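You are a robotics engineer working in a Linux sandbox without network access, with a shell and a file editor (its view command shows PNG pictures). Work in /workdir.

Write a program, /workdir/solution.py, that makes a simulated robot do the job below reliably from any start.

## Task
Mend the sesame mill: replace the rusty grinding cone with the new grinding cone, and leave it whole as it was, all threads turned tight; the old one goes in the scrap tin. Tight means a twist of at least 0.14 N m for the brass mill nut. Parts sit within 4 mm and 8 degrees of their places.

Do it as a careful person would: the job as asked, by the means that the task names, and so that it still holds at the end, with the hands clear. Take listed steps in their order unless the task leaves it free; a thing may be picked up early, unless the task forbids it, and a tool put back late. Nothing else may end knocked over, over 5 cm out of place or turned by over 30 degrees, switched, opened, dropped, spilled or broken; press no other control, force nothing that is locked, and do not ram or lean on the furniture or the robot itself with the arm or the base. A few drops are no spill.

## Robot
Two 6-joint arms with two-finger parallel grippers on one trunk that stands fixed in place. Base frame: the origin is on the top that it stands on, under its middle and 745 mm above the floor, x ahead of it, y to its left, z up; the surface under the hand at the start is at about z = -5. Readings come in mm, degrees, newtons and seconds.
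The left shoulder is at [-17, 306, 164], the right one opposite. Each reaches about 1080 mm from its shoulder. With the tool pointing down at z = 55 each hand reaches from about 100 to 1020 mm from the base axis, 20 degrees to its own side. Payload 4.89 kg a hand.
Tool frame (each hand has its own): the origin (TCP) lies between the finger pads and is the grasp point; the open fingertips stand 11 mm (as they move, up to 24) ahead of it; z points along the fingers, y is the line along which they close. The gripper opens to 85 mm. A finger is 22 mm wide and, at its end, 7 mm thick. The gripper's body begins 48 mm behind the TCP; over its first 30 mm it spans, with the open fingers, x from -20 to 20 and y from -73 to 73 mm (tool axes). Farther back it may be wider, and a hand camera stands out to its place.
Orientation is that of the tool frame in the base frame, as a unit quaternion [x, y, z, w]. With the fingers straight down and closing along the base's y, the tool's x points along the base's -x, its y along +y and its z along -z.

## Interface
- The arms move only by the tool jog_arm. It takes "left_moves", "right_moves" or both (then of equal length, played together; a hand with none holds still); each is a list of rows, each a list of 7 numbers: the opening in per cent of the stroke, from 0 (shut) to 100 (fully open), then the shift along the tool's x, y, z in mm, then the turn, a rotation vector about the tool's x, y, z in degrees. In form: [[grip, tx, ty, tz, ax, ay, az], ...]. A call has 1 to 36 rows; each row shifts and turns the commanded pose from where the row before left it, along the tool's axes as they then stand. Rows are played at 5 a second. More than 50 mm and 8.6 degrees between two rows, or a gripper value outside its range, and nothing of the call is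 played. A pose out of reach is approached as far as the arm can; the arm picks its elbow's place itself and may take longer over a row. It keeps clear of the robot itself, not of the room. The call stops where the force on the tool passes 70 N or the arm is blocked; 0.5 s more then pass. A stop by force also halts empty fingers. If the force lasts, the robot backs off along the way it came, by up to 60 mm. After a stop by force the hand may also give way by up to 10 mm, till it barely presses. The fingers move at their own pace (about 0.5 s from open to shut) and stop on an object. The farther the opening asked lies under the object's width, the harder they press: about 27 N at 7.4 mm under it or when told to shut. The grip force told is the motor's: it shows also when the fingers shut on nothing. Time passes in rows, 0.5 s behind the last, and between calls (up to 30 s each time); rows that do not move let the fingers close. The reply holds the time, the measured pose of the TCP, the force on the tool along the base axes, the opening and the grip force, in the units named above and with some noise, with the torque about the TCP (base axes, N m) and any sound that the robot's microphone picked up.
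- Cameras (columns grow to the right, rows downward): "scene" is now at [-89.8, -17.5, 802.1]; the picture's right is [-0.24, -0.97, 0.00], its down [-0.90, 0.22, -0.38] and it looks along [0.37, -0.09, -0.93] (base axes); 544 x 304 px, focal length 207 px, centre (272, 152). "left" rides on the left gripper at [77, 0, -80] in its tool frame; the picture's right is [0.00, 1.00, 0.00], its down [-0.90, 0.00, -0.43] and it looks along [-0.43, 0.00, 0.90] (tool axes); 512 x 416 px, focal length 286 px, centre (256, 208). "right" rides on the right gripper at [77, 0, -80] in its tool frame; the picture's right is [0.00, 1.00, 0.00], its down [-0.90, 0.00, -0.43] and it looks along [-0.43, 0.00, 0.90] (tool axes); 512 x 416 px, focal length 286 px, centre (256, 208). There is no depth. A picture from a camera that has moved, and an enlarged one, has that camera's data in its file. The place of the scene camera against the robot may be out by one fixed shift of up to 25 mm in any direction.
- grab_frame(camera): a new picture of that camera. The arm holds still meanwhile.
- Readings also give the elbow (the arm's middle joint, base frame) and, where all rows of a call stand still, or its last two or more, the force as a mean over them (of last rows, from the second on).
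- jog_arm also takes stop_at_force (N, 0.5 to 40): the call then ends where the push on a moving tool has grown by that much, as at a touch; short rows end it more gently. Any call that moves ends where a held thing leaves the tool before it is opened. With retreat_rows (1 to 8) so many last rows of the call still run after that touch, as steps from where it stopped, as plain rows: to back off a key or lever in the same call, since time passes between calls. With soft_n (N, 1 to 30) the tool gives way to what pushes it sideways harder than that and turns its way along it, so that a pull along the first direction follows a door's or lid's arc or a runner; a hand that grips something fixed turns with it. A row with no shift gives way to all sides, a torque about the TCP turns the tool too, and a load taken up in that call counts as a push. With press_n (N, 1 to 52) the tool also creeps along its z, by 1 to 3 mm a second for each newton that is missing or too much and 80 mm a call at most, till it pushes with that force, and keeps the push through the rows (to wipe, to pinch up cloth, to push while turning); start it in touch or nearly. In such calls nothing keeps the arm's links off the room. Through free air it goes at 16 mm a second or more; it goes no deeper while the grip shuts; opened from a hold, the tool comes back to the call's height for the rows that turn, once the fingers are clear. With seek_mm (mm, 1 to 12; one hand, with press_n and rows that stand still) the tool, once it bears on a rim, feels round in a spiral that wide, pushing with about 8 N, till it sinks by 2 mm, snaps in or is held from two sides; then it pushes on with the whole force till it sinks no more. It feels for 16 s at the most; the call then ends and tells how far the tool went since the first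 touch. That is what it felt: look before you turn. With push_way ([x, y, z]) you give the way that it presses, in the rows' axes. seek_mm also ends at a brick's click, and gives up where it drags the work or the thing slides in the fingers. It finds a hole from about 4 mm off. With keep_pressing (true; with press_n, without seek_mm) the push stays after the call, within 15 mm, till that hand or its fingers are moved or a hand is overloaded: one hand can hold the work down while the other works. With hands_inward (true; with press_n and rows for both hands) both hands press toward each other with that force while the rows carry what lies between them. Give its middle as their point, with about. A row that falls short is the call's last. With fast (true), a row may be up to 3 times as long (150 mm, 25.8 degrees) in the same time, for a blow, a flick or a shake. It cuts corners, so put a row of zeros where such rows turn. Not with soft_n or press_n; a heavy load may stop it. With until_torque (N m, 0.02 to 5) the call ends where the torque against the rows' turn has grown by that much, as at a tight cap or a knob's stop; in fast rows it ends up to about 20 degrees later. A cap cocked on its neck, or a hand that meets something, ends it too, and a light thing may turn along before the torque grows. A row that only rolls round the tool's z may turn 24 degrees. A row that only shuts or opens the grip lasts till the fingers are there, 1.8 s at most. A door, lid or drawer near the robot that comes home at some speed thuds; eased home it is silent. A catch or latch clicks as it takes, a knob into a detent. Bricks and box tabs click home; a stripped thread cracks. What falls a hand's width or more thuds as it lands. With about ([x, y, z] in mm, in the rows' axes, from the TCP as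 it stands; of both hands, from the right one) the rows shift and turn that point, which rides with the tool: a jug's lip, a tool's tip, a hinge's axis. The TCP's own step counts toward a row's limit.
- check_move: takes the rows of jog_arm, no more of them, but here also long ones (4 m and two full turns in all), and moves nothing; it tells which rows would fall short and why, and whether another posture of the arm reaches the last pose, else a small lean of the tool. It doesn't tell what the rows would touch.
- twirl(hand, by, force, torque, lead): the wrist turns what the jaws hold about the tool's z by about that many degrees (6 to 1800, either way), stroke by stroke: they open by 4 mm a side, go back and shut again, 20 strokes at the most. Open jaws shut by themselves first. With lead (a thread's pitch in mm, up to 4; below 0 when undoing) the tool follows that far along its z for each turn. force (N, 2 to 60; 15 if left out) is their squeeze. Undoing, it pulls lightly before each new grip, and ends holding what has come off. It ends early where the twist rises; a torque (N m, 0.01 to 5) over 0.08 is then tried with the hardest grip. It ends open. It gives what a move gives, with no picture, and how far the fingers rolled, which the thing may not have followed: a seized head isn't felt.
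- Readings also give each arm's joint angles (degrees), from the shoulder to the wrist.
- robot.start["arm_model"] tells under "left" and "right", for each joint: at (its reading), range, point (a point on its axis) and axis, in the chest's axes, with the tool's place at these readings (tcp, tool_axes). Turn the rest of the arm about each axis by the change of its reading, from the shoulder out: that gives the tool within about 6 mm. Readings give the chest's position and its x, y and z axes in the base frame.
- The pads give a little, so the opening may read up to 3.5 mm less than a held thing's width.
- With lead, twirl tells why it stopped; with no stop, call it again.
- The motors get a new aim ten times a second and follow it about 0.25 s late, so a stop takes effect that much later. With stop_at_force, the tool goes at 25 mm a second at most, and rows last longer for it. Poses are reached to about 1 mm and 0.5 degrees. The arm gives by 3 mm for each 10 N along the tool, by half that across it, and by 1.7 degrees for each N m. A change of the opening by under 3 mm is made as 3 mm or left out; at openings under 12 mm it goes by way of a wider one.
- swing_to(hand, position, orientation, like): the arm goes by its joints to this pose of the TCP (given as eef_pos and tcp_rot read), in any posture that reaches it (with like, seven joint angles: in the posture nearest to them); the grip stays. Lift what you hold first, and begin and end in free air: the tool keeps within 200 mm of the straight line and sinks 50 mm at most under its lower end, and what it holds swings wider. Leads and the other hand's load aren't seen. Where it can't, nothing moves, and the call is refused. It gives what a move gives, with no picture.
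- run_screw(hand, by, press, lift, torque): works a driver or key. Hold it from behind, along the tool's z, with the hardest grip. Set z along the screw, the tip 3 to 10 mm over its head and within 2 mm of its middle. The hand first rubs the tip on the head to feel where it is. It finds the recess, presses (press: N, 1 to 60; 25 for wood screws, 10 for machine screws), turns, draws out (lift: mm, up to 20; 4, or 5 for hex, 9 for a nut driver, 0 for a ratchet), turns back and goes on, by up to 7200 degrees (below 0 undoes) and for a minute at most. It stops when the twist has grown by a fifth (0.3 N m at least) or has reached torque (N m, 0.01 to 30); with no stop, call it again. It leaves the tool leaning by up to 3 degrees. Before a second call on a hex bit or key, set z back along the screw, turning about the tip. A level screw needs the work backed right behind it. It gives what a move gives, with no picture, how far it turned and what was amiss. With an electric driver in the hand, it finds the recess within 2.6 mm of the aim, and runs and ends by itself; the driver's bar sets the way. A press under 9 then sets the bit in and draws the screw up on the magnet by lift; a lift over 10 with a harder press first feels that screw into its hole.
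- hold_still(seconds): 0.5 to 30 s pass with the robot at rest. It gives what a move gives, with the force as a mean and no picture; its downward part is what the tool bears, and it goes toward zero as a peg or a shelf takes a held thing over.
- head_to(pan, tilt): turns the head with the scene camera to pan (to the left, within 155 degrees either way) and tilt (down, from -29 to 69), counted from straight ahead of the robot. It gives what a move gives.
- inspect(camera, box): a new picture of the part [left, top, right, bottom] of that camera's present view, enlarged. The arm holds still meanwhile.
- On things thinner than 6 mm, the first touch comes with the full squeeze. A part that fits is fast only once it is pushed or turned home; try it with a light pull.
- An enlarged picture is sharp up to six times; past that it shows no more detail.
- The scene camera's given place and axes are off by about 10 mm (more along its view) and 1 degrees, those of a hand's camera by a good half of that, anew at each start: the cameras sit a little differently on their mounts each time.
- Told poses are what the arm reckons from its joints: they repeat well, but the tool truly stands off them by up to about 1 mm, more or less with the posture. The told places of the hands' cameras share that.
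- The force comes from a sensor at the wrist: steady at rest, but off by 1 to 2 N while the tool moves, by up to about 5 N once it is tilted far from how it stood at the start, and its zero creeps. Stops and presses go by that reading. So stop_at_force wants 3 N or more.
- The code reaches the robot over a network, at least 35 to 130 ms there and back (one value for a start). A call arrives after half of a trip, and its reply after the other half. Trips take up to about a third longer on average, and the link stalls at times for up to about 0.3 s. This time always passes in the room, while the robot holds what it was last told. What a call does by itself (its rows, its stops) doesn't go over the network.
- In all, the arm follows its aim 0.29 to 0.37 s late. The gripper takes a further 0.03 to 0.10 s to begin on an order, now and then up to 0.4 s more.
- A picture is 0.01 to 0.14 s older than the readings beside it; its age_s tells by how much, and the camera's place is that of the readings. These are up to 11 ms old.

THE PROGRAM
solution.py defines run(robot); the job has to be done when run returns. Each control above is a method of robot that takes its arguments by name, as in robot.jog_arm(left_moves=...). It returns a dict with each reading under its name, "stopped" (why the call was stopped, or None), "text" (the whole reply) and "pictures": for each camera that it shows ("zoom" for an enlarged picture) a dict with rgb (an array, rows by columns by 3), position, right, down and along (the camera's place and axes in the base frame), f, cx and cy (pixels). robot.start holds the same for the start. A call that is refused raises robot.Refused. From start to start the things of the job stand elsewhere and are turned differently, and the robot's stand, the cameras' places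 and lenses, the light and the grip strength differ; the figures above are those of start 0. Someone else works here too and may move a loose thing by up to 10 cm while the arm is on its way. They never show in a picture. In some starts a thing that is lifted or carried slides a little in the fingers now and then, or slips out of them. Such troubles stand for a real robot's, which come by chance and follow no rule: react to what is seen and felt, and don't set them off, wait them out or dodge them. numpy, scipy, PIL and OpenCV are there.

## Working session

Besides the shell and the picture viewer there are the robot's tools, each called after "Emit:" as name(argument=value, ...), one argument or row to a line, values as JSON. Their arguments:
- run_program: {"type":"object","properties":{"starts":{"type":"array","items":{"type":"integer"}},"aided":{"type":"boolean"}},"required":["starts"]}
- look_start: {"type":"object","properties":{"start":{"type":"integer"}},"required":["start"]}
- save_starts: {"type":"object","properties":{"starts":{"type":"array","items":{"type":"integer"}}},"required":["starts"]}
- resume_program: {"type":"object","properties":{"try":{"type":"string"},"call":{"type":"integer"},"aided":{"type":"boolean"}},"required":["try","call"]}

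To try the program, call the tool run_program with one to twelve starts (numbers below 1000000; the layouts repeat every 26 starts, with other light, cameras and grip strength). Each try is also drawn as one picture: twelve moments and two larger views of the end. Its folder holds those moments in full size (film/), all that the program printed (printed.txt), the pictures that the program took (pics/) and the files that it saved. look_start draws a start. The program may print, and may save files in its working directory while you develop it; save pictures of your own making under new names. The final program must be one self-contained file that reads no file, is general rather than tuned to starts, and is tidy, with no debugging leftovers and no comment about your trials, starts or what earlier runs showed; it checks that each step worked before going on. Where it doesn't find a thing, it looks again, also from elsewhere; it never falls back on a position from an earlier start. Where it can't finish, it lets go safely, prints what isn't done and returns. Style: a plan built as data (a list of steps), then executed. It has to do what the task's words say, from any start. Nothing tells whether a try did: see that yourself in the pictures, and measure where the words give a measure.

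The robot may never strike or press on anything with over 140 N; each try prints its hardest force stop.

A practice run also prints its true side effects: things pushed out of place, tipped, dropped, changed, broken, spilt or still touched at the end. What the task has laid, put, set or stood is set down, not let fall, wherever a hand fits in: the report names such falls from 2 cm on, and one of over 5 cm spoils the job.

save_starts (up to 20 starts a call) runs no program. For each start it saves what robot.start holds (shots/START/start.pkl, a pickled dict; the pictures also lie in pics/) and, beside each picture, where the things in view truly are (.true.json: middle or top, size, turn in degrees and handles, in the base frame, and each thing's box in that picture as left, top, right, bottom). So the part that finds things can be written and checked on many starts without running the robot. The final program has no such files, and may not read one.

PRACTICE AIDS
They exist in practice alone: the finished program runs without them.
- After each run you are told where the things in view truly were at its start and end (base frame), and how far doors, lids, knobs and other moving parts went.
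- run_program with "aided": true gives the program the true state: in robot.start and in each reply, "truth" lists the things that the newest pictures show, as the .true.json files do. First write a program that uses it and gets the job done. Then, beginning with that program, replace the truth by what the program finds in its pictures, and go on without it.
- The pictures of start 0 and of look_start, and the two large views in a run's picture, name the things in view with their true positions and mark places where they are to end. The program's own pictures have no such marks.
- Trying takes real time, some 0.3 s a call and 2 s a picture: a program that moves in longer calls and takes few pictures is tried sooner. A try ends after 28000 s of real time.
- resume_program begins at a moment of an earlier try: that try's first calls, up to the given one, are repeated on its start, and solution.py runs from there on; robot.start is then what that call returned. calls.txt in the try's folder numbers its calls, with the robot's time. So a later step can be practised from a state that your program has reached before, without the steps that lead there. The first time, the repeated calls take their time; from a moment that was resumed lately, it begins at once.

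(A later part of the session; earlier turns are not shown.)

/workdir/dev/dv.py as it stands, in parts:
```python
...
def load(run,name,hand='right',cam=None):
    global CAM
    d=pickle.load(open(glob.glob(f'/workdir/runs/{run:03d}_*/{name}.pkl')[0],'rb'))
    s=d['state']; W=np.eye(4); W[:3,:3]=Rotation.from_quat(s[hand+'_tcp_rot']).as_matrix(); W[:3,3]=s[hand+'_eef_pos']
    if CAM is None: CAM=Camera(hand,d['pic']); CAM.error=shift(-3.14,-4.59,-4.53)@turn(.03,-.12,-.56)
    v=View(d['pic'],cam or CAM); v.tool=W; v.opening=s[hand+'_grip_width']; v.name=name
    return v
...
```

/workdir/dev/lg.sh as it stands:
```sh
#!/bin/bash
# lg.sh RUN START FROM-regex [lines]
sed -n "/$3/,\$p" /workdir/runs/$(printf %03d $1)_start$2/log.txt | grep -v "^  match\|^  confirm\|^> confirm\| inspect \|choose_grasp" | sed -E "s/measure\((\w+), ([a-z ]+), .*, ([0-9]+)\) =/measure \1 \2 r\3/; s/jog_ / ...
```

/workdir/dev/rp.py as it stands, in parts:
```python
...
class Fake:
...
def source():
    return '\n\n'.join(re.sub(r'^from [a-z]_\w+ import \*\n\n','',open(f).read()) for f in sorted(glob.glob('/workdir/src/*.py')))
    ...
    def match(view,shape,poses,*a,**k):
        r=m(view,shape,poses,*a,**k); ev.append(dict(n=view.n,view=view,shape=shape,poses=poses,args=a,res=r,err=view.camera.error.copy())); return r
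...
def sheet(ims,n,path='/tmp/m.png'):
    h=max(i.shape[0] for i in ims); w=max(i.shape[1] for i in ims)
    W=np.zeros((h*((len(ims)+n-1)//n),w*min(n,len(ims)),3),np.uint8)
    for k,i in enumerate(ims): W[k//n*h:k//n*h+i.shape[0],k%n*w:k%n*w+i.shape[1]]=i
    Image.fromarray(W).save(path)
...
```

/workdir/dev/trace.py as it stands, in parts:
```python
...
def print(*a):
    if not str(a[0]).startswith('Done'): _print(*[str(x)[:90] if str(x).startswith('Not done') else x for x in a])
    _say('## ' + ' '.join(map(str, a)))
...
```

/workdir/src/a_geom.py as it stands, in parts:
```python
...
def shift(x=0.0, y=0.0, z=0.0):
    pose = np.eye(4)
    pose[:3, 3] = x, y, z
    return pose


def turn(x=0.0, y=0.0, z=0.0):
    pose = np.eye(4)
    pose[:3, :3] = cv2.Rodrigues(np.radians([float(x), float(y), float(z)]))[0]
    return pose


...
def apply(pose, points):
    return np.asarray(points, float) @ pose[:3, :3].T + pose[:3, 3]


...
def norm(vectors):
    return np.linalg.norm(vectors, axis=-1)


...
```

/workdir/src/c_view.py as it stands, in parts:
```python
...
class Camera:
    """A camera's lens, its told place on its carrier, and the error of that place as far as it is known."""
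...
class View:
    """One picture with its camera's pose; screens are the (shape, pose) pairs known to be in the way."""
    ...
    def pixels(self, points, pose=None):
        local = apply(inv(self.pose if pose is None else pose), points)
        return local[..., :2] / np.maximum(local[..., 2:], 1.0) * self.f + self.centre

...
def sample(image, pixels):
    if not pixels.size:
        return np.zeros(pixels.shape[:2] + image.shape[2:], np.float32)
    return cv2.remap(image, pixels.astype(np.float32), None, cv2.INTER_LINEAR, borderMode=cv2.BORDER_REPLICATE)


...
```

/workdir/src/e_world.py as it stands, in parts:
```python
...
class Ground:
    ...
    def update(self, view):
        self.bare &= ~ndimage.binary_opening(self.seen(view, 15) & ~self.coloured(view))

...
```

```bash
cd /workdir && dev/lg.sh 18 3 "put(rusty" 12 300; echo; dev/lg.sh 18 15 "put(new" 10 300; echo; grep -h "leant\|out of reach\|heard\|sound" runs/018_start{0,10,11,13,14,15,16,18,19,20}/log.txt | sed -E 's/F\[.*f[0-9.]+ r/r/' | cut -c1-200 | head; echo; grep -m2 "out of reach" runs/018_start7/log.txt | cut -c1-420; grep "^     #[0-9]* t.* l[0-9]" runs/018_start7/log.txt | cut -c1-80 | head -5
```

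```text
> put(rusty cone,in the scrap tin)
 measure_hold() = None hold [ -0.53   0.31 116.83] rv [-0.03 -0.14]
> travel((221.10 269.10 162.56 y-102.9 t179.9)
 #141 t225.0 r22 g0  [221.2,269.2,408.3] F[-0.2,0.1,-0.5] M[-0.01,-0.03,-0.01] w0.0 f28.6 r-11.2 STOP stopped in row 16 (right hand): the held thing left the tool
 TRUE rusty grinding cone ([192.0,172.0,58.0],166.0,122)
## Setback: stopped in row 16 (right hand): the held thing left the tool
> recover()
> find(rusty cone)
 TRUE rusty grinding cone ([193.0,170.0,44.0],166.0,109)
 TRUE new grinding cone ([155.0,101.0,47.0],-139.0,1)
 TRUE rusty grinding cone ([193.0,164.0,26.0],159.0,106)
 TRUE scrap tin ([235.0,289.0,1.0],78.0,None)

> put(new cone,on the mill)
 measure_hold() = None hold [ -1.3   -0.35 111.08] rv [0.17 0.19]
> travel((221.93 219.38 326.11 y-74.9 t179.7)
 #176 t292.4 r12 g0  [192.9,-50.9,270.4] F[0.0,0.0,-0.2] M[0.02,0.0,-0.01] w0.0 f29.2 r-56.3 STOP stopped in row 5 (right hand): the held thing left the tool
 TRUE new grinding cone ([91.0,-72.0,22.0],95.0,86)
## Setback: stopped in row 5 (right hand): the held thing left the tool
> recover()
 #177 t294.2 r5 g0  [192.7,-51.0,325.8] F[-0.2,0.2,-0.5] M[-0.02,-0.04,0.0] w0.0 f29.5 r-56.3  
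 TRUE new grinding cone ([81.0,-67.0,15.0],100.0,99)
> find(new cone)

     #154 t275.4 jog_ r30 g0  [238.2, -257.6, 322.9] r-80.1  ['the right upper arm leant on something, up to 5 N']
     #30 t44.7 jog_ l5 g100  [311.9, 369.0, 450.2] r-10.7  ['the left upper arm leant on something, up to 12 N']

     #26 t39.8 jog_ l11 g100  [292.3, 160.1, 580.0] F[0.1, 0.2, 0.2] M[-0.02, 0.03, 0.0] w85.1 f0.1 r0.3  ['left hand out of reach, approached as far as the arm can: row 5 (row 5: the arm would meet the other arm; short by 8.0 mm and 1.0 degrees)']
     #27 t40.7 jog_ r5 g100  [206.9, 226.1, 269.7] F[0.1, 0.3, -0.9] M[-0.03, 0.0, 0.0] w85.1 f0.0 r45.0  ['right hand out of reach, approached as far as the arm can: row 1 (row 1: the arm would meet the other arm; short by 11.0 mm and 0.0 degrees)']
     #13 t12.2 jog_ l9 g100  [439.9, 285.6, 580.2] F[-0.3, 0.0, -0.3] M[0.0, -0.
     #26 t39.8 jog_ l11 g100  [292.3, 160.1, 580.0] F[0.1, 0.2, 0.2] M[-0.02, 0.
     #29 t43.2 jog_ l6 g100  [440.1, 286.8, 580.1] F[-0.1, -0.2, -0.4] M[0.03, 0
     #42 t70.0 jog_ l11 g100  [289.9, 156.9, 579.9] F[0.1, 0.4, 0.2] M[-0.05, 0.
     #45 t73.4 jog_ l6 g100  [440.9, 286.6, 580.5] F[-1.0, 0.3, -0.1] M[-0.04, -
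```

```bash
cd /workdir && for s in 0 19 16; do grep -B16 "The nut is tight" runs/018_start$s/log.txt >/dev/null; grep "^     #.*jog_" runs/018_start$s/log.txt | tail -13 | head -10 | sed -E "s/jog_//; s/ +/ /g; s/, /,/g" | cut -c1-165; echo; done
```

```text
 #310 t529.9 r1 g0 [239.4,-257.2,207.3] F[0.1,0.2,0.6] M[-0.06,-0.03,0.15] w29.6 f26.8 r-38.4 
 #311 t531.2 r3 g0 [239.4,-257.2,207.3] F[-0.1,0.3,0.4] M[-0.07,-0.07,0.14] w29.6 f26.6 r-38.3 
 #312 t532.2 r1 g0 [239.4,-257.2,207.3] F[0.0,0.0,-0.6] M[-0.02,-0.04,0.07] w29.2 f26.9 r-34.5 
 #313 t533.5 r3 g0 [239.4,-257.2,207.3] F[-0.1,0.2,-0.4] M[-0.04,-0.07,0.05] w29.2 f27.4 r-34.5 
 #314 t534.5 r1 g0 [239.5,-257.2,207.3] F[0.5,0.4,0.2] M[-0.06,0.01,0.01] w28.8 f26.7 r-30.3 
 #315 t535.8 r3 g0 [239.5,-257.2,207.3] F[0.6,0.4,0.4] M[-0.06,0.01,0.0] w28.8 f26.0 r-30.3 
 #316 t536.8 r1 g0 [239.5,-257.2,207.4] F[0.0,0.7,0.3] M[-0.11,-0.04,0.0] w28.0 f26.6 r-26.4 
 #317 t538.3 r3 g0 [239.5,-257.2,207.4] F[0.2,0.5,-0.1] M[-0.08,-0.03,-0.01] w28.0 f26.8 r-26.3 
 #318 t539.2 r1 g0 [239.8,-257.1,207.4] F[1.8,0.2,0.1] M[-0.05,0.04,0.57] w28.0 f26.5 r-23.0 
 #319 t540.6 r3 g0 [239.8,-257.1,207.4] F[2.2,0.6,0.2] M[-0.07,0.03,0.46] w28.0 f27.0 r-23.0 

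 #308 t512.1 r1 g0 [197.2,173.3,212.7] F[0.1,-0.6,-0.5] M[0.05,0.01,0.15] w27.6 f28.8 r-62.8 
 #309 t513.5 r3 g0 [197.2,173.3,212.7] F[0.0,-0.5,-0.3] M[0.03,-0.01,0.14] w27.6 f29.3 r-62.8 
 #310 t514.4 r1 g0 [197.1,173.3,212.6] F[0.3,-0.2,-0.5] M[0.0,0.06,0.19] w27.6 f28.8 r-58.8 
 #311 t515.8 r3 g0 [197.1,173.3,212.6] F[0.3,-0.5,-0.7] M[0.04,0.07,0.16] w27.6 f28.8 r-58.8 
 #312 t516.8 r1 g0 [197.1,173.3,212.6] F[0.4,-0.4,0.1] M[0.04,0.04,0.25] w27.6 f28.5 r-54.9 
 #313 t518.2 r3 g0 [197.1,173.3,212.6] F[0.4,-0.4,-0.1] M[0.03,0.06,0.21] w27.6 f28.7 r-54.8 
 #314 t519.2 r1 g0 [197.1,173.3,212.6] F[0.5,-0.3,-0.4] M[0.02,0.06,0.22] w27.6 f30.0 r-51.0 
 #315 t520.6 r3 g0 [197.1,173.3,212.6] F[0.5,-0.5,-0.1] M[0.05,0.07,0.16] w27.6 f28.7 r-50.9 
 #316 t521.6 r1 g0 [197.0,173.4,212.6] F[0.3,0.2,0.1] M[0.04,0.01,0.56] w28.1 f28.5 r-47.4 
 #317 t523.0 r3 g0 [197.0,173.4,212.6] F[0.1,0.3,0.0] M[0.06,0.03,0.54] w28.1 f28.9 r-47.3 

 #294 t482.4 r36 g0 {'until_torque': 0.1} [169.4,-155.4,212.2] F[0.1,-0.5,0.8] M[0.08,0.08,-0.07] w27.6 f43.5 r-67.5 STOP stopped in row 17 (right hand): the torque 
 #295 t483.7 r3 g0 [169.4,-155.4,212.2] F[0.8,-0.6,1.0] M[0.05,0.13,0.02] w27.6 f43.3 r-67.4 
 #296 t484.6 r1 g0 [169.4,-155.4,212.2] F[0.7,-0.1,0.7] M[-0.02,0.1,0.11] w27.6 f42.6 r-63.7 
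 #297 t485.9 r3 g0 [169.4,-155.4,212.2] F[0.6,-0.1,0.8] M[-0.01,0.08,0.1] w27.6 f42.3 r-63.7 
 #298 t486.8 r1 g0 [169.4,-155.4,212.2] F[0.7,-0.5,0.8] M[0.02,0.11,0.13] w27.6 f43.1 r-59.7 
 #299 t488.0 r3 g0 [169.4,-155.4,212.2] F[0.8,-0.6,1.0] M[0.05,0.13,0.11] w27.6 f42.7 r-59.7 
 #300 t488.9 r1 g0 [169.4,-155.4,212.1] F[0.6,-1.1,0.6] M[0.11,0.07,0.18] w27.6 f42.7 r-55.8 
 #301 t490.2 r3 g0 [169.4,-155.4,212.1] F[0.6,-1.1,0.5] M[0.09,0.08,0.15] w27.6 f42.9 r-55.8 
 #302 t491.1 r1 g0 [169.5,-155.4,212.1] F[0.8,-0.6,1.1] M[-0.01,0.09,0.23] w27.6 f42.7 r-51.8 
 #303 t492.4 r3 g0 [169.5,-155.4,212.1] F[0.9,-0.4,1.1] M[-0.02,0.1,0.23] w27.6 f42.7 r-51.8 
```

```bash
cd /workdir && grep -B4 "TRUE sesame mill leaflet" runs/018_start13/log.txt | tail -11 | cut -c1-170; grep -l "left upper arm leant" runs/018*/log.txt; grep -B6 "leant" runs/018_start0/log.txt | cut -c1-160; for f in runs/01[5-8]_start*/log.txt; do awk -v f=$f '/^> put/{split($0,a,"[(,]"); n=a[2]; s=s" |"substr(n,1,3)} /measure_hold/{gsub(/[][]/," "); s=s" "int($7+.5)} END{if(s)print substr(f,6,11) s}' $f | cut -c1-150; done
```

```text
          TRUE mill crank ([199.0, 24.0, 179.0], -67.0, 4)
          TRUE brass mill nut ([183.0, 64.0, 184.0], -67.0, 0)
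          TRUE rusty grinding cone ([183.0, 64.0, 125.0], -67.0, 0)
          TRUE scrap tin ([7.0, -191.0, -4.0], -66.0, None)
          TRUE sesame mill leaflet ([437.0, 222.0, 124.0], -85.0, 0)
--
  measure_hold() = None hold [-1.59  0.52 27.65] rv [ 0.86 -0.35]
> travel((183.16 63.67 237.90 y-67.6 t179.1), [(183.16 63.67 187.80 y-67.6 t179.1)])
     #202 t307.5 jog_ r11 g0  [183.2, 64.8, 238.0] F[-0.6, 0.4, -0.6] M[-0.01, -0.06, -0.01] w32.0 f44.3 r-51.5  
          TRUE mill crank ([200.0, 24.0, 224.0], -68.0, 11)
          TRUE sesame mill leaflet ([433.0, 226.0, 124.0], -85.0, 0)
runs/018_start15/log.txt
> put(new cone, on the mill)
     #153 inspect {'camera': 'right', 'box': [144, 152, 358, 326]} 
          TRUE new grinding cone ([17.0, -184.0, 89.0], -70.0, 0)
  match(., [(16.94 -182.98 39.20 y19.9 t0.0) ..9], 6, [5 ..6], (16.50 -182.60 149.00 y19.9 t179.7)) = [(16.20 -183.02 38.23 y19.2 t0.2), 0.82]
  measure_hold() = None hold [ -0.79  -0.22 110.77] rv [0.35 0.09]
> travel((238.53 -257.43 323.67 y-91.1 t179.6), [(238.53 -257.43 188.07 y-91.1 t179.6)])
     #154 t275.4 jog_ r30 g0  [238.2, -257.6, 322.9] F[-0.3, -0.2, -1.5] M[0.04, -0.05, -0.01] w17.6 f26.6 r-80.1  ['the right upper arm leant on something, up 
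015_start2/ |nut 31 31 |cra 28 27 |rus 110 111 |new 111 116 |cra 26 27 |nut 29 31
015_start5/ |nut 30 30 |cra 25 26 |rus 112 111 |new 111 114 |cra 32 31
016_start1/ |nut 29 29 |cra 27 27 |rus 111 111 |new 111 111 |cra 27 27 |nut 29 29
016_start11 |nut 28 29 |cra 26 26 |rus 111 115 |new 109
016_start4/ |nut 30 30 |cra 27 27 |rus 111 110 |new 110 110 |cra 26 27 |nut 29 29 29 29 29 29
016_start5/ |nut 30 30 |cra 27 26 |rus 111 115 |new 109 113 114 113 |cra 25 25 25 25 25 26 25 26 25 25 25 25 26 25 26 25
016_start7/ |nut 30 29 |cra 23 24 |rus 110 111 |new 108 108 109 108 108 108 108 108 108 108 107 108 107 107 107 107
016_start8/ |nut 31 31 |cra 25 25 |rus 109 109 |new 110 110 |cra 27 27 28 28 27 28 28 28 28 28 28 28 28 28 28 27
017_start10 |nut 30 30 |cra 26 25 |rus 110 110 |new 111 110 110 |new 110 |new 110
017_start11 |nut 30 30 |cra 27 28 |rus 111 111 |new 110 114
017_start12 |nut 30 29 |cra 26 26 |rus 110 110 |new 110 110
017_start3/ |nut 30 30 |cra 27 27 26 27 27 27 27 26 27 27 27 27 27 27 27 27 |cra 27 26 26 27 27 27 27 27 27 27 27 27 27 27 27 27 |cra 27 27 26 27 27 2
017_start5/ |nut 30 30 |cra 27 27 |rus 111 111 |new 111 |new 111 110 118 118 |cra 27 27 |nut 29 29
017_start6/ |nut 30 30 |cra 25 25 |rus 112 112 |new 110 110 |cra 27 27 |nut 29 29
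017_start8/ |nut 30 30 |cra 26 26 |rus 110 110 |new 111 111 111 111 |cra 26 27 |nut 29 28
017_start9/ |nut 29 32 |cra 26 26 |rus 110 110 |new 110 111 |cra 26 26 |nut 29 34
018_start0/ |nut 31 31 |cra 26 27 |rus 112 111 |new 111 111 |cra 27 26 |nut 30 29
018_start10 |nut 30 31 |cra 28 27 |rus 110 110 |new 110 110 |cra 26 26 |nut 28 28
018_start11 |nut 30 30 |cra 27 27 |rus 110 110 |new 110 110 |cra 26 27 |nut 28 28
018_start13 |nut 30 30 |cra 26 26 |rus 111 111 |new 110 114 |cra 28 28 |nut 29 29
018_start14 |nut 30 30 |cra 25 26 |rus 110 110 |new 110 110 |cra 26 26 |nut 29 29
018_start15 |nut 30 34 |cra 27 27 |rus 111 111 |new 111
018_start16 |nut 30 30 |cra 27 26 |rus 111 110 |new 110 110 |cra 26 26 |nut 29 28
018_start18 |nut 31 31 |cra 28 27 |rus 111 110 |new 110 111 |cra 27 27 |nut 29 29
018_start19 |nut 30 30 |cra 27 27 |rus 110 115 |new 110 110 |cra 26 26 |nut 29 28
018_start20 |nut 29 30 |cra 27 27 |rus 110 111 |new 110 110 114 113 |cra 27 27 |nut 30 37
018_start3/ |nut 30 31 |cra 26 26 |rus 117
```

```bash
cd /workdir && cat > dev/moved.py <<'E'
import sys,glob,re,numpy as np
for f in sorted(sum((glob.glob(f'/workdir/runs/{int(r):03d}_start*/log.txt') for r in sys.argv[1:]),[])):
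    last={}; tcp={}; n=0
    for l in open(f):
        m=re.match(r' +#(\d+) t\S+ jog_ ([lr])\d+ .*?\[(.*?)\] F',l)
        if m: n=m[1]; tcp[m[2]]=np.array(eval(m[3]))
        m=re.match(r' +TRUE (.*?) \((\[.*?\]), (.*?), (.*?)\)',l)
        if m:
            p=np.array(eval(m[2]))
            if m[1] in last and np.linalg.norm((p-last[m[1]])[:2])>3 and all(np.linalg.norm(t-p)>90 for t in tcp.values()): print(f[14:-8],n,m[1],last[m[1]],p,m[3],m[4])
            last[m[1]]=p
E
python dev/moved.py 15 16 17 18 | grep -v "015_start5\|018_start3 " | head -20
python - <<'E'
import sys; sys.path.insert(0,'/workdir/dev')
from rp import *
import json
ns={}; exec(source(),ns); globals().update({k:v for k,v in ns.items() if k[0]!='_'})
ims=[]
for s,c in ((13,'left'),(1,'left')):
    st=pickle.load(open(f'/workdir/shots/{s}/start.pkl','rb')); p=st['pictures'][c]; v=View(p,Camera(c,p))
    t=[t for t in json.load(open(f'/workdir/shots/{s}/pics/000_{c}.true.json'))['things'] if 'leaf' in t['name']][0]
    P=shift(*t['centre'][:2],t['foot_top_z'][0])@turn(z=t['yaw'])@shift(y=-95,z=2)@turn(x=54.5)
    g=np.stack(np.meshgrid(np.arange(-250,250,.7),np.arange(360,-40,-.7)),-1)
    im=sample(v.rgb,v.pixels(apply(P,np.dstack([g,0*g[...,0]])))).copy()
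    for x in range(-200,201,100):
        for y in range(0,301,100): cv2.drawMarker(im,(int((x+250)/.7),int((360-y)/.7)),(255,0,0),0,8)
    ims.append(im)
sheet(ims,2)
E
```

```text
016_start5 186 mill crank [ 437. -398.   12.] [ 406. -319.   12.] -162.0 0
018_start0 124 sesame mill leaflet [-155. -313.  128.] [-159. -315.  128.] 97.0 0
018_start0 146 sesame mill leaflet [-159. -315.  128.] [-167. -320.  128.] 96.0 0
018_start13 202 sesame mill leaflet [437. 222. 124.] [433. 226. 124.] -85.0 0
018_start15 176 new grinding cone [192. -51.  91.] [ 91. -72.  22.] 95.0 86
018_start15 177 new grinding cone [ 91. -72.  22.] [ 81. -67.  15.] 100.0 99
```

View /tmp/m.png

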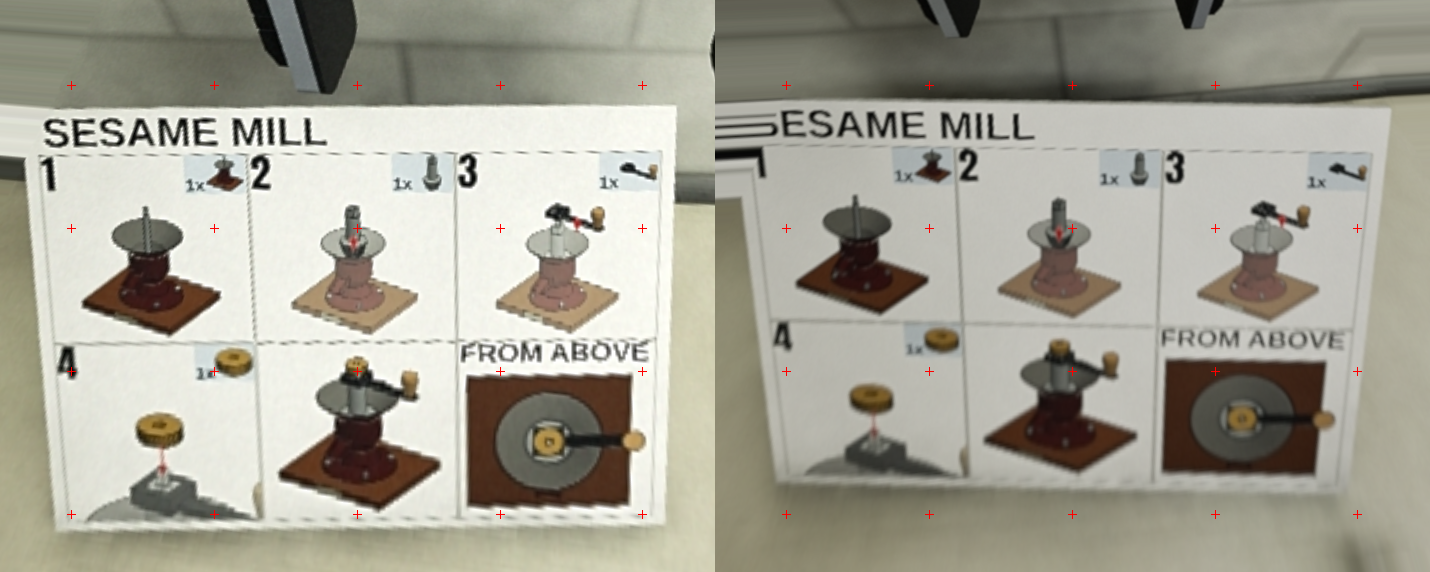

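```bash
cd /workdir && ls && wc -l src/*.py && cat src/a_geom.py src/b_models.py
```

```text
build.py
dev
pics
runs
shots
solution.py
src
start0
  156 src/a_geom.py
   82 src/b_models.py
  274 src/c_view.py
  170 src/d_arm.py
  156 src/e_world.py
  132 src/f_move.py
  173 src/g_look.py
  374 src/h_steps.py
 1517 total
from itertools import product

import cv2
import numpy as np
from scipy import ndimage
from scipy.optimize import least_squares
from scipy.spatial import ConvexHull
from scipy.spatial.distance import cdist
from scipy.spatial.transform import Rotation


# ---------------------------------------------------------------- poses (4 x 4, mm, degrees)

def shift(x=0.0, y=0.0, z=0.0):
    pose = np.eye(4)
    pose[:3, 3] = x, y, z
    return pose


def turn(x=0.0, y=0.0, z=0.0):
    pose = np.eye(4)
    pose[:3, :3] = cv2.Rodrigues(np.radians([float(x), float(y), float(z)]))[0]
    return pose


def inv(pose):
    return np.linalg.inv(pose)


def apply(pose, points):
    return np.asarray(points, float) @ pose[:3, :3].T + pose[:3, 3]


def rotvec(pose):
    return Rotation.from_matrix(pose[:3, :3]).as_rotvec(degrees=True)


def yaw_of(pose):
    return np.degrees(np.arctan2(pose[1, 0], pose[0, 0]))


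def tilt_of(pose):
    return np.degrees(np.arccos(np.clip(pose[2, 2], -1, 1)))


def wrap(angle, period=360.0):
    return (angle + period / 2) % period - period / 2


def norm(vectors):
    return np.linalg.norm(vectors, axis=-1)


def apart(a, b):
    return norm(a[:3, 3] - b[:3, 3])


# ---------------------------------------------------------------- shapes

def ring(radius, z, sides=32, x=0.0):
    angle = np.arange(sides) * 2 * np.pi / sides
    return np.c_[x + radius * np.cos(angle), radius * np.sin(angle), np.full(sides, z)]


def lathe(*profile, sides=32, x=0.0):
    return np.vstack([ring(radius, z, sides, x) for radius, z in profile])


def oblong(half_x, half_y, z):
    return np.array([[half_x, half_y, z], [-half_x, half_y, z], [-half_x, -half_y, z], [half_x, -half_y, z]], float)


def rounded(half_x, half_y, radius, *heights):
    return np.vstack([corner + ring(radius, 0, 12) for z in heights
                      for corner in oblong(half_x - radius, half_y - radius, z)])


def block(xs, ys, zs):
    return np.array([[x, y, z] for x in xs for y in ys for z in zs], float)


class Shape:
    """Convex solids plus outlines drawn on them; tells which edges a camera would see.

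    marks are (closed outline, normal of its face); screens hide edges but show none;
    paint maps a colour's name to surface points of that colour.
    """

    def __init__(self, solids=(), marks=(), screens=(), paint=None, spacing=1.5):
        self.paint, self.planes, edges = paint or {}, [], []
        for index, corners in enumerate([*solids, *screens]):
            hull = ConvexHull(corners)
            self.planes.append(np.unique(hull.equations.round(5), axis=0))
            if index < len(solids):
                edges += self._hull_edges(hull)
        for outline, normal in marks:
            edges += [(a, b, normal, normal, True) for a, b in zip(outline, np.roll(outline, 1, axis=0))]
        rows = []
        for a, b, left, right, sharp in edges:
            count = max(1, round(norm(b - a) / spacing))
            rows += [[*(a + (b - a) * (k + 0.5) / count), *(b - a) / norm(b - a), *left, *right, sharp]
                     for k in range(count)]
        rows = np.reshape(rows, (-1, 13))
        self.points, self.tangents, self.left, self.right = np.split(rows[:, :12], 4, axis=1)
        self.sharp = rows[:, 12] > 0
        self.corners = np.vstack([*solids, *screens])
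        self.middle = (self.corners.min(0) + self.corners.max(0)) / 2

    @staticmethod
    def _hull_edges(hull):
        edges = []
        for face, neighbours in enumerate(hull.neighbors):
            for k, other in enumerate(neighbours):
                left, right = hull.equations[face, :3], hull.equations[other, :3]
                if other > face and left @ right < 0.9999:
                    a, b = hull.points[np.delete(hull.simplices[face], k)]
                    edges.append((a, b, left, right, left @ right < 0.7))
        return edges

    def hides(self, points, eye, margin=-0.2):
        hidden = np.zeros(len(points), bool)
        for planes in self.planes:
            near = points @ planes[:, :3].T + planes[:, 3] - margin
            far = planes[:, :3] @ eye + planes[:, 3] - margin
            cut = near / (near - far + 1e-12)
            enter = np.where(near > 0, np.where(far > 0, 2.0, cut), 0.0).max(1)
            leave = np.where((near <= 0) & (far > 0), cut, 1.0).min(1)
            hidden |= enter < leave
        return hidden

    def distance(self, points):
        return np.min([(points @ planes[:, :3].T + planes[:, 3]).max(-1) for planes in self.planes], axis=0)

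    def edges_seen(self, eye):
        sight = eye - self.points
        left, right = (sight * self.left).sum(1) > 0, (sight * self.right).sum(1) > 0
        index = np.flatnonzero((left != right) | (self.sharp & left))
        index = index[~self.hides(self.points[index], eye)]
        return self.points[index], self.tangents[index]


class Balls:
    """Balls, given as rows of (x, y, z, radius), that like a Shape can be in the way of a look or a move."""

    def __init__(self, *clusters):
        rows = np.vstack([cluster.reshape(-1, 4) for cluster in clusters])
        self.centres, self.radii = rows[:, :3], rows[:, 3]

    def hides(self, points, eye, margin=0.0):
        sights, offsets = points - eye, self.centres - eye
        lengths = norm(sights)[:, None]
        along = sights @ offsets.T / lengths
        return ((along > 0) & (along < lengths) & (norm(offsets) ** 2 - along ** 2 < (self.radii + margin) ** 2)).any(1)

    def distance(self, points):
        return (cdist(points.reshape(-1, 3), self.centres) - self.radii).min(1).reshape(points.shape[:-1])
from a_geom import *

# ---------------------------------------------------------------- the things of the job
# Each has its origin under its axis, z up as it sits in the mill; the crank points along x.

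HOPPER_TOP, SPINDLE_TOP = 142.0, 198.6
NUT_TRAVEL = 7.3
SAG = 4.5
TIN_FLOOR = 4.0


class Kind:
    """How a thing looks, the room it takes, and the ways it can rest: (tipping, period of its look in yaw)."""

    def __init__(self, shape, bulk, rests):
        self.shape, self.bulk, self.rests = shape, Shape(screens=bulk), rests
        self.grain = min(np.ptp(shape.corners, axis=0).min() / 24, 3.0)

    def laid(self, attitude, spot, level):
        """The pose in which it rests on that level with its middle over the spot."""
        middle = apply(attitude, self.shape.middle)
        lowest = apply(attitude, self.shape.corners)[:, 2].min()
        return shift(spot[0] - middle[0], spot[1] - middle[1], level - lowest) @ attitude

    def resting(self, spot, level, step):
        return [self.laid(turn(z=yaw) @ tipping, spot, level)
                for tipping, period in self.rests for yaw in np.arange(0, period, step)]


class PartKind(Kind):
    """A part of the mill: it fits every symmetry degrees, at the height seat, after sliding on by entry.

    The fingers take it where it has that width, with the TCP at the height grip over its origin.
    """

    def __init__(self, shape, bulk, rests, symmetry, seat, entry, width, grip):
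        super().__init__(shape, bulk, rests)
        self.symmetry, self.seat, self.entry, self.width = symmetry, seat, entry, width
        self.grasps = [turn(z=yaw) @ shift(z=grip) @ turn(y=180) for yaw in range(0, 360, min(symmetry, 180))]
        self.yaws = [yaw for yaw in range(-42, 43, 6) if abs(yaw) <= rests[0][1] / 2]


def cone_kind(colour):
    shape = Shape([lathe((15.2, 0), (24.1, 30), (13, 34)), lathe((13, 34), (13, 85)),
                   block((-8.75, 8.75), (-8.75, 8.75), (85, 100))],
                  marks=[(ring(5.9, 100), (0, 0, 1)), (ring(5.9, 0), (0, 0, -1))],
                  paint={colour: np.vstack([ring(18.5, 32, 12), ring(13, 50, 6), ring(13, 72, 6), oblong(7, 7, 100)])})
    return PartKind(shape, [lathe((16, 0), (25, 30), (13, 35), sides=12), lathe((13.5, 34), (13.5, 85), sides=12),
                            block((-8.5, 8.5), (-8.5, 8.5), (85, 99))],
                    [(np.eye(4), 90), (turn(y=100), 360)], symmetry=90, seat=83.0, entry=115.6, width=17.5, grip=110)


SPINDLE = Shape(screens=[lathe((4.5, 183), (4.5, SPINDLE_TOP), sides=8)])
MILL = Kind(
    Shape([block((-84.7, 84.7), (-74.6, 74.6), (0, 17.3)), lathe((51.7, 17.3), (51.7, 24.4)),
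           lathe((32.6, 113.5), (57.1, 139.7), (55.8, HOPPER_TOP), sides=96)],
          screens=[lathe((32.6, 75), (32.6, 113.5), sides=12), lathe((26, 24), (26, 75), sides=8),
                   lathe((18, 139), (23, 201), sides=8)],
          paint={'brown': np.vstack([oblong(75, 65, 17.5), oblong(75, 25, 17.5), oblong(30, 65, 17.5)])}, spacing=4),
    [block((-85, 85), (-75, 75), (0, 18)), lathe((55, 18), (59, 142), sides=12), lathe((6, 140), (6, 199), sides=8)],
    [(np.eye(4), 180)])
TIN = Kind(
    Shape([rounded(74.6, 59.6, 10, 0, 30)], paint={'blue': np.vstack([oblong(55, 40, 30), oblong(20, 15, 30)])},
          spacing=4),
    [block((-75, 75), (y, y + 4), (0, 30)) for y in (-60, 56)] + [block((x, x + 4), (-60, 60), (0, 30)) for x in (-75, 71)],
    [(np.eye(4), 180)])
NUT = PartKind(
    Shape([lathe((15.05, 5), (15.05, 16), sides=48)], marks=[(ring(4.35, 16, 24), (0, 0, 1))],
          screens=[lathe((8, 0), (8, 5), sides=12)], paint={'brass': np.vstack([ring(10, 16, 8), ring(15, 10, 8)])}),
    [lathe((15.5, 0), (15.5, 16), sides=12)],
    [(np.eye(4), 1), (turn(y=90), 360)], symmetry=30, seat=184.0, entry=7.3, width=30, grip=29)
CRANK = PartKind(
    Shape([block((-15.9, 15.9), (-15.9, 15.9), (0, 14.8)), block((15.9, 98), (-6.8, 6.8), (0.5, 5.9)),
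           lathe((7, 5.9), (11.3, 30), (11.7, 40), (10, 44), sides=16, x=88)],
          marks=[(oblong(9.35, 9.35, 14.8), (0, 0, 1)), (oblong(9.35, 9.35, 0), (0, 0, -1))],
          paint={'brass': np.vstack([ring(6, 44, 4, 88), ring(11.3, 30, 6, 88)]),
                 'black': np.vstack([oblong(12.5, 12.5, 14.8), oblong(12.5, 12.5, 0), block((30, 45, 60), (0,), (0.5, 5.9))])}),
    [block((-16, 16), (-16, 16), (0, 15)), block((16, 98), (-7, 7), (0, 6)), lathe((12, 6), (12, 44), sides=8, x=88)],
    [(np.eye(4), 360)], symmetry=360, seat=168.5, entry=14.5, width=32, grip=26)
KINDS = {'mill': MILL, 'scrap tin': TIN, 'nut': NUT, 'crank': CRANK,
         'rusty cone': cone_kind('brown'), 'new cone': cone_kind('steel')}
```

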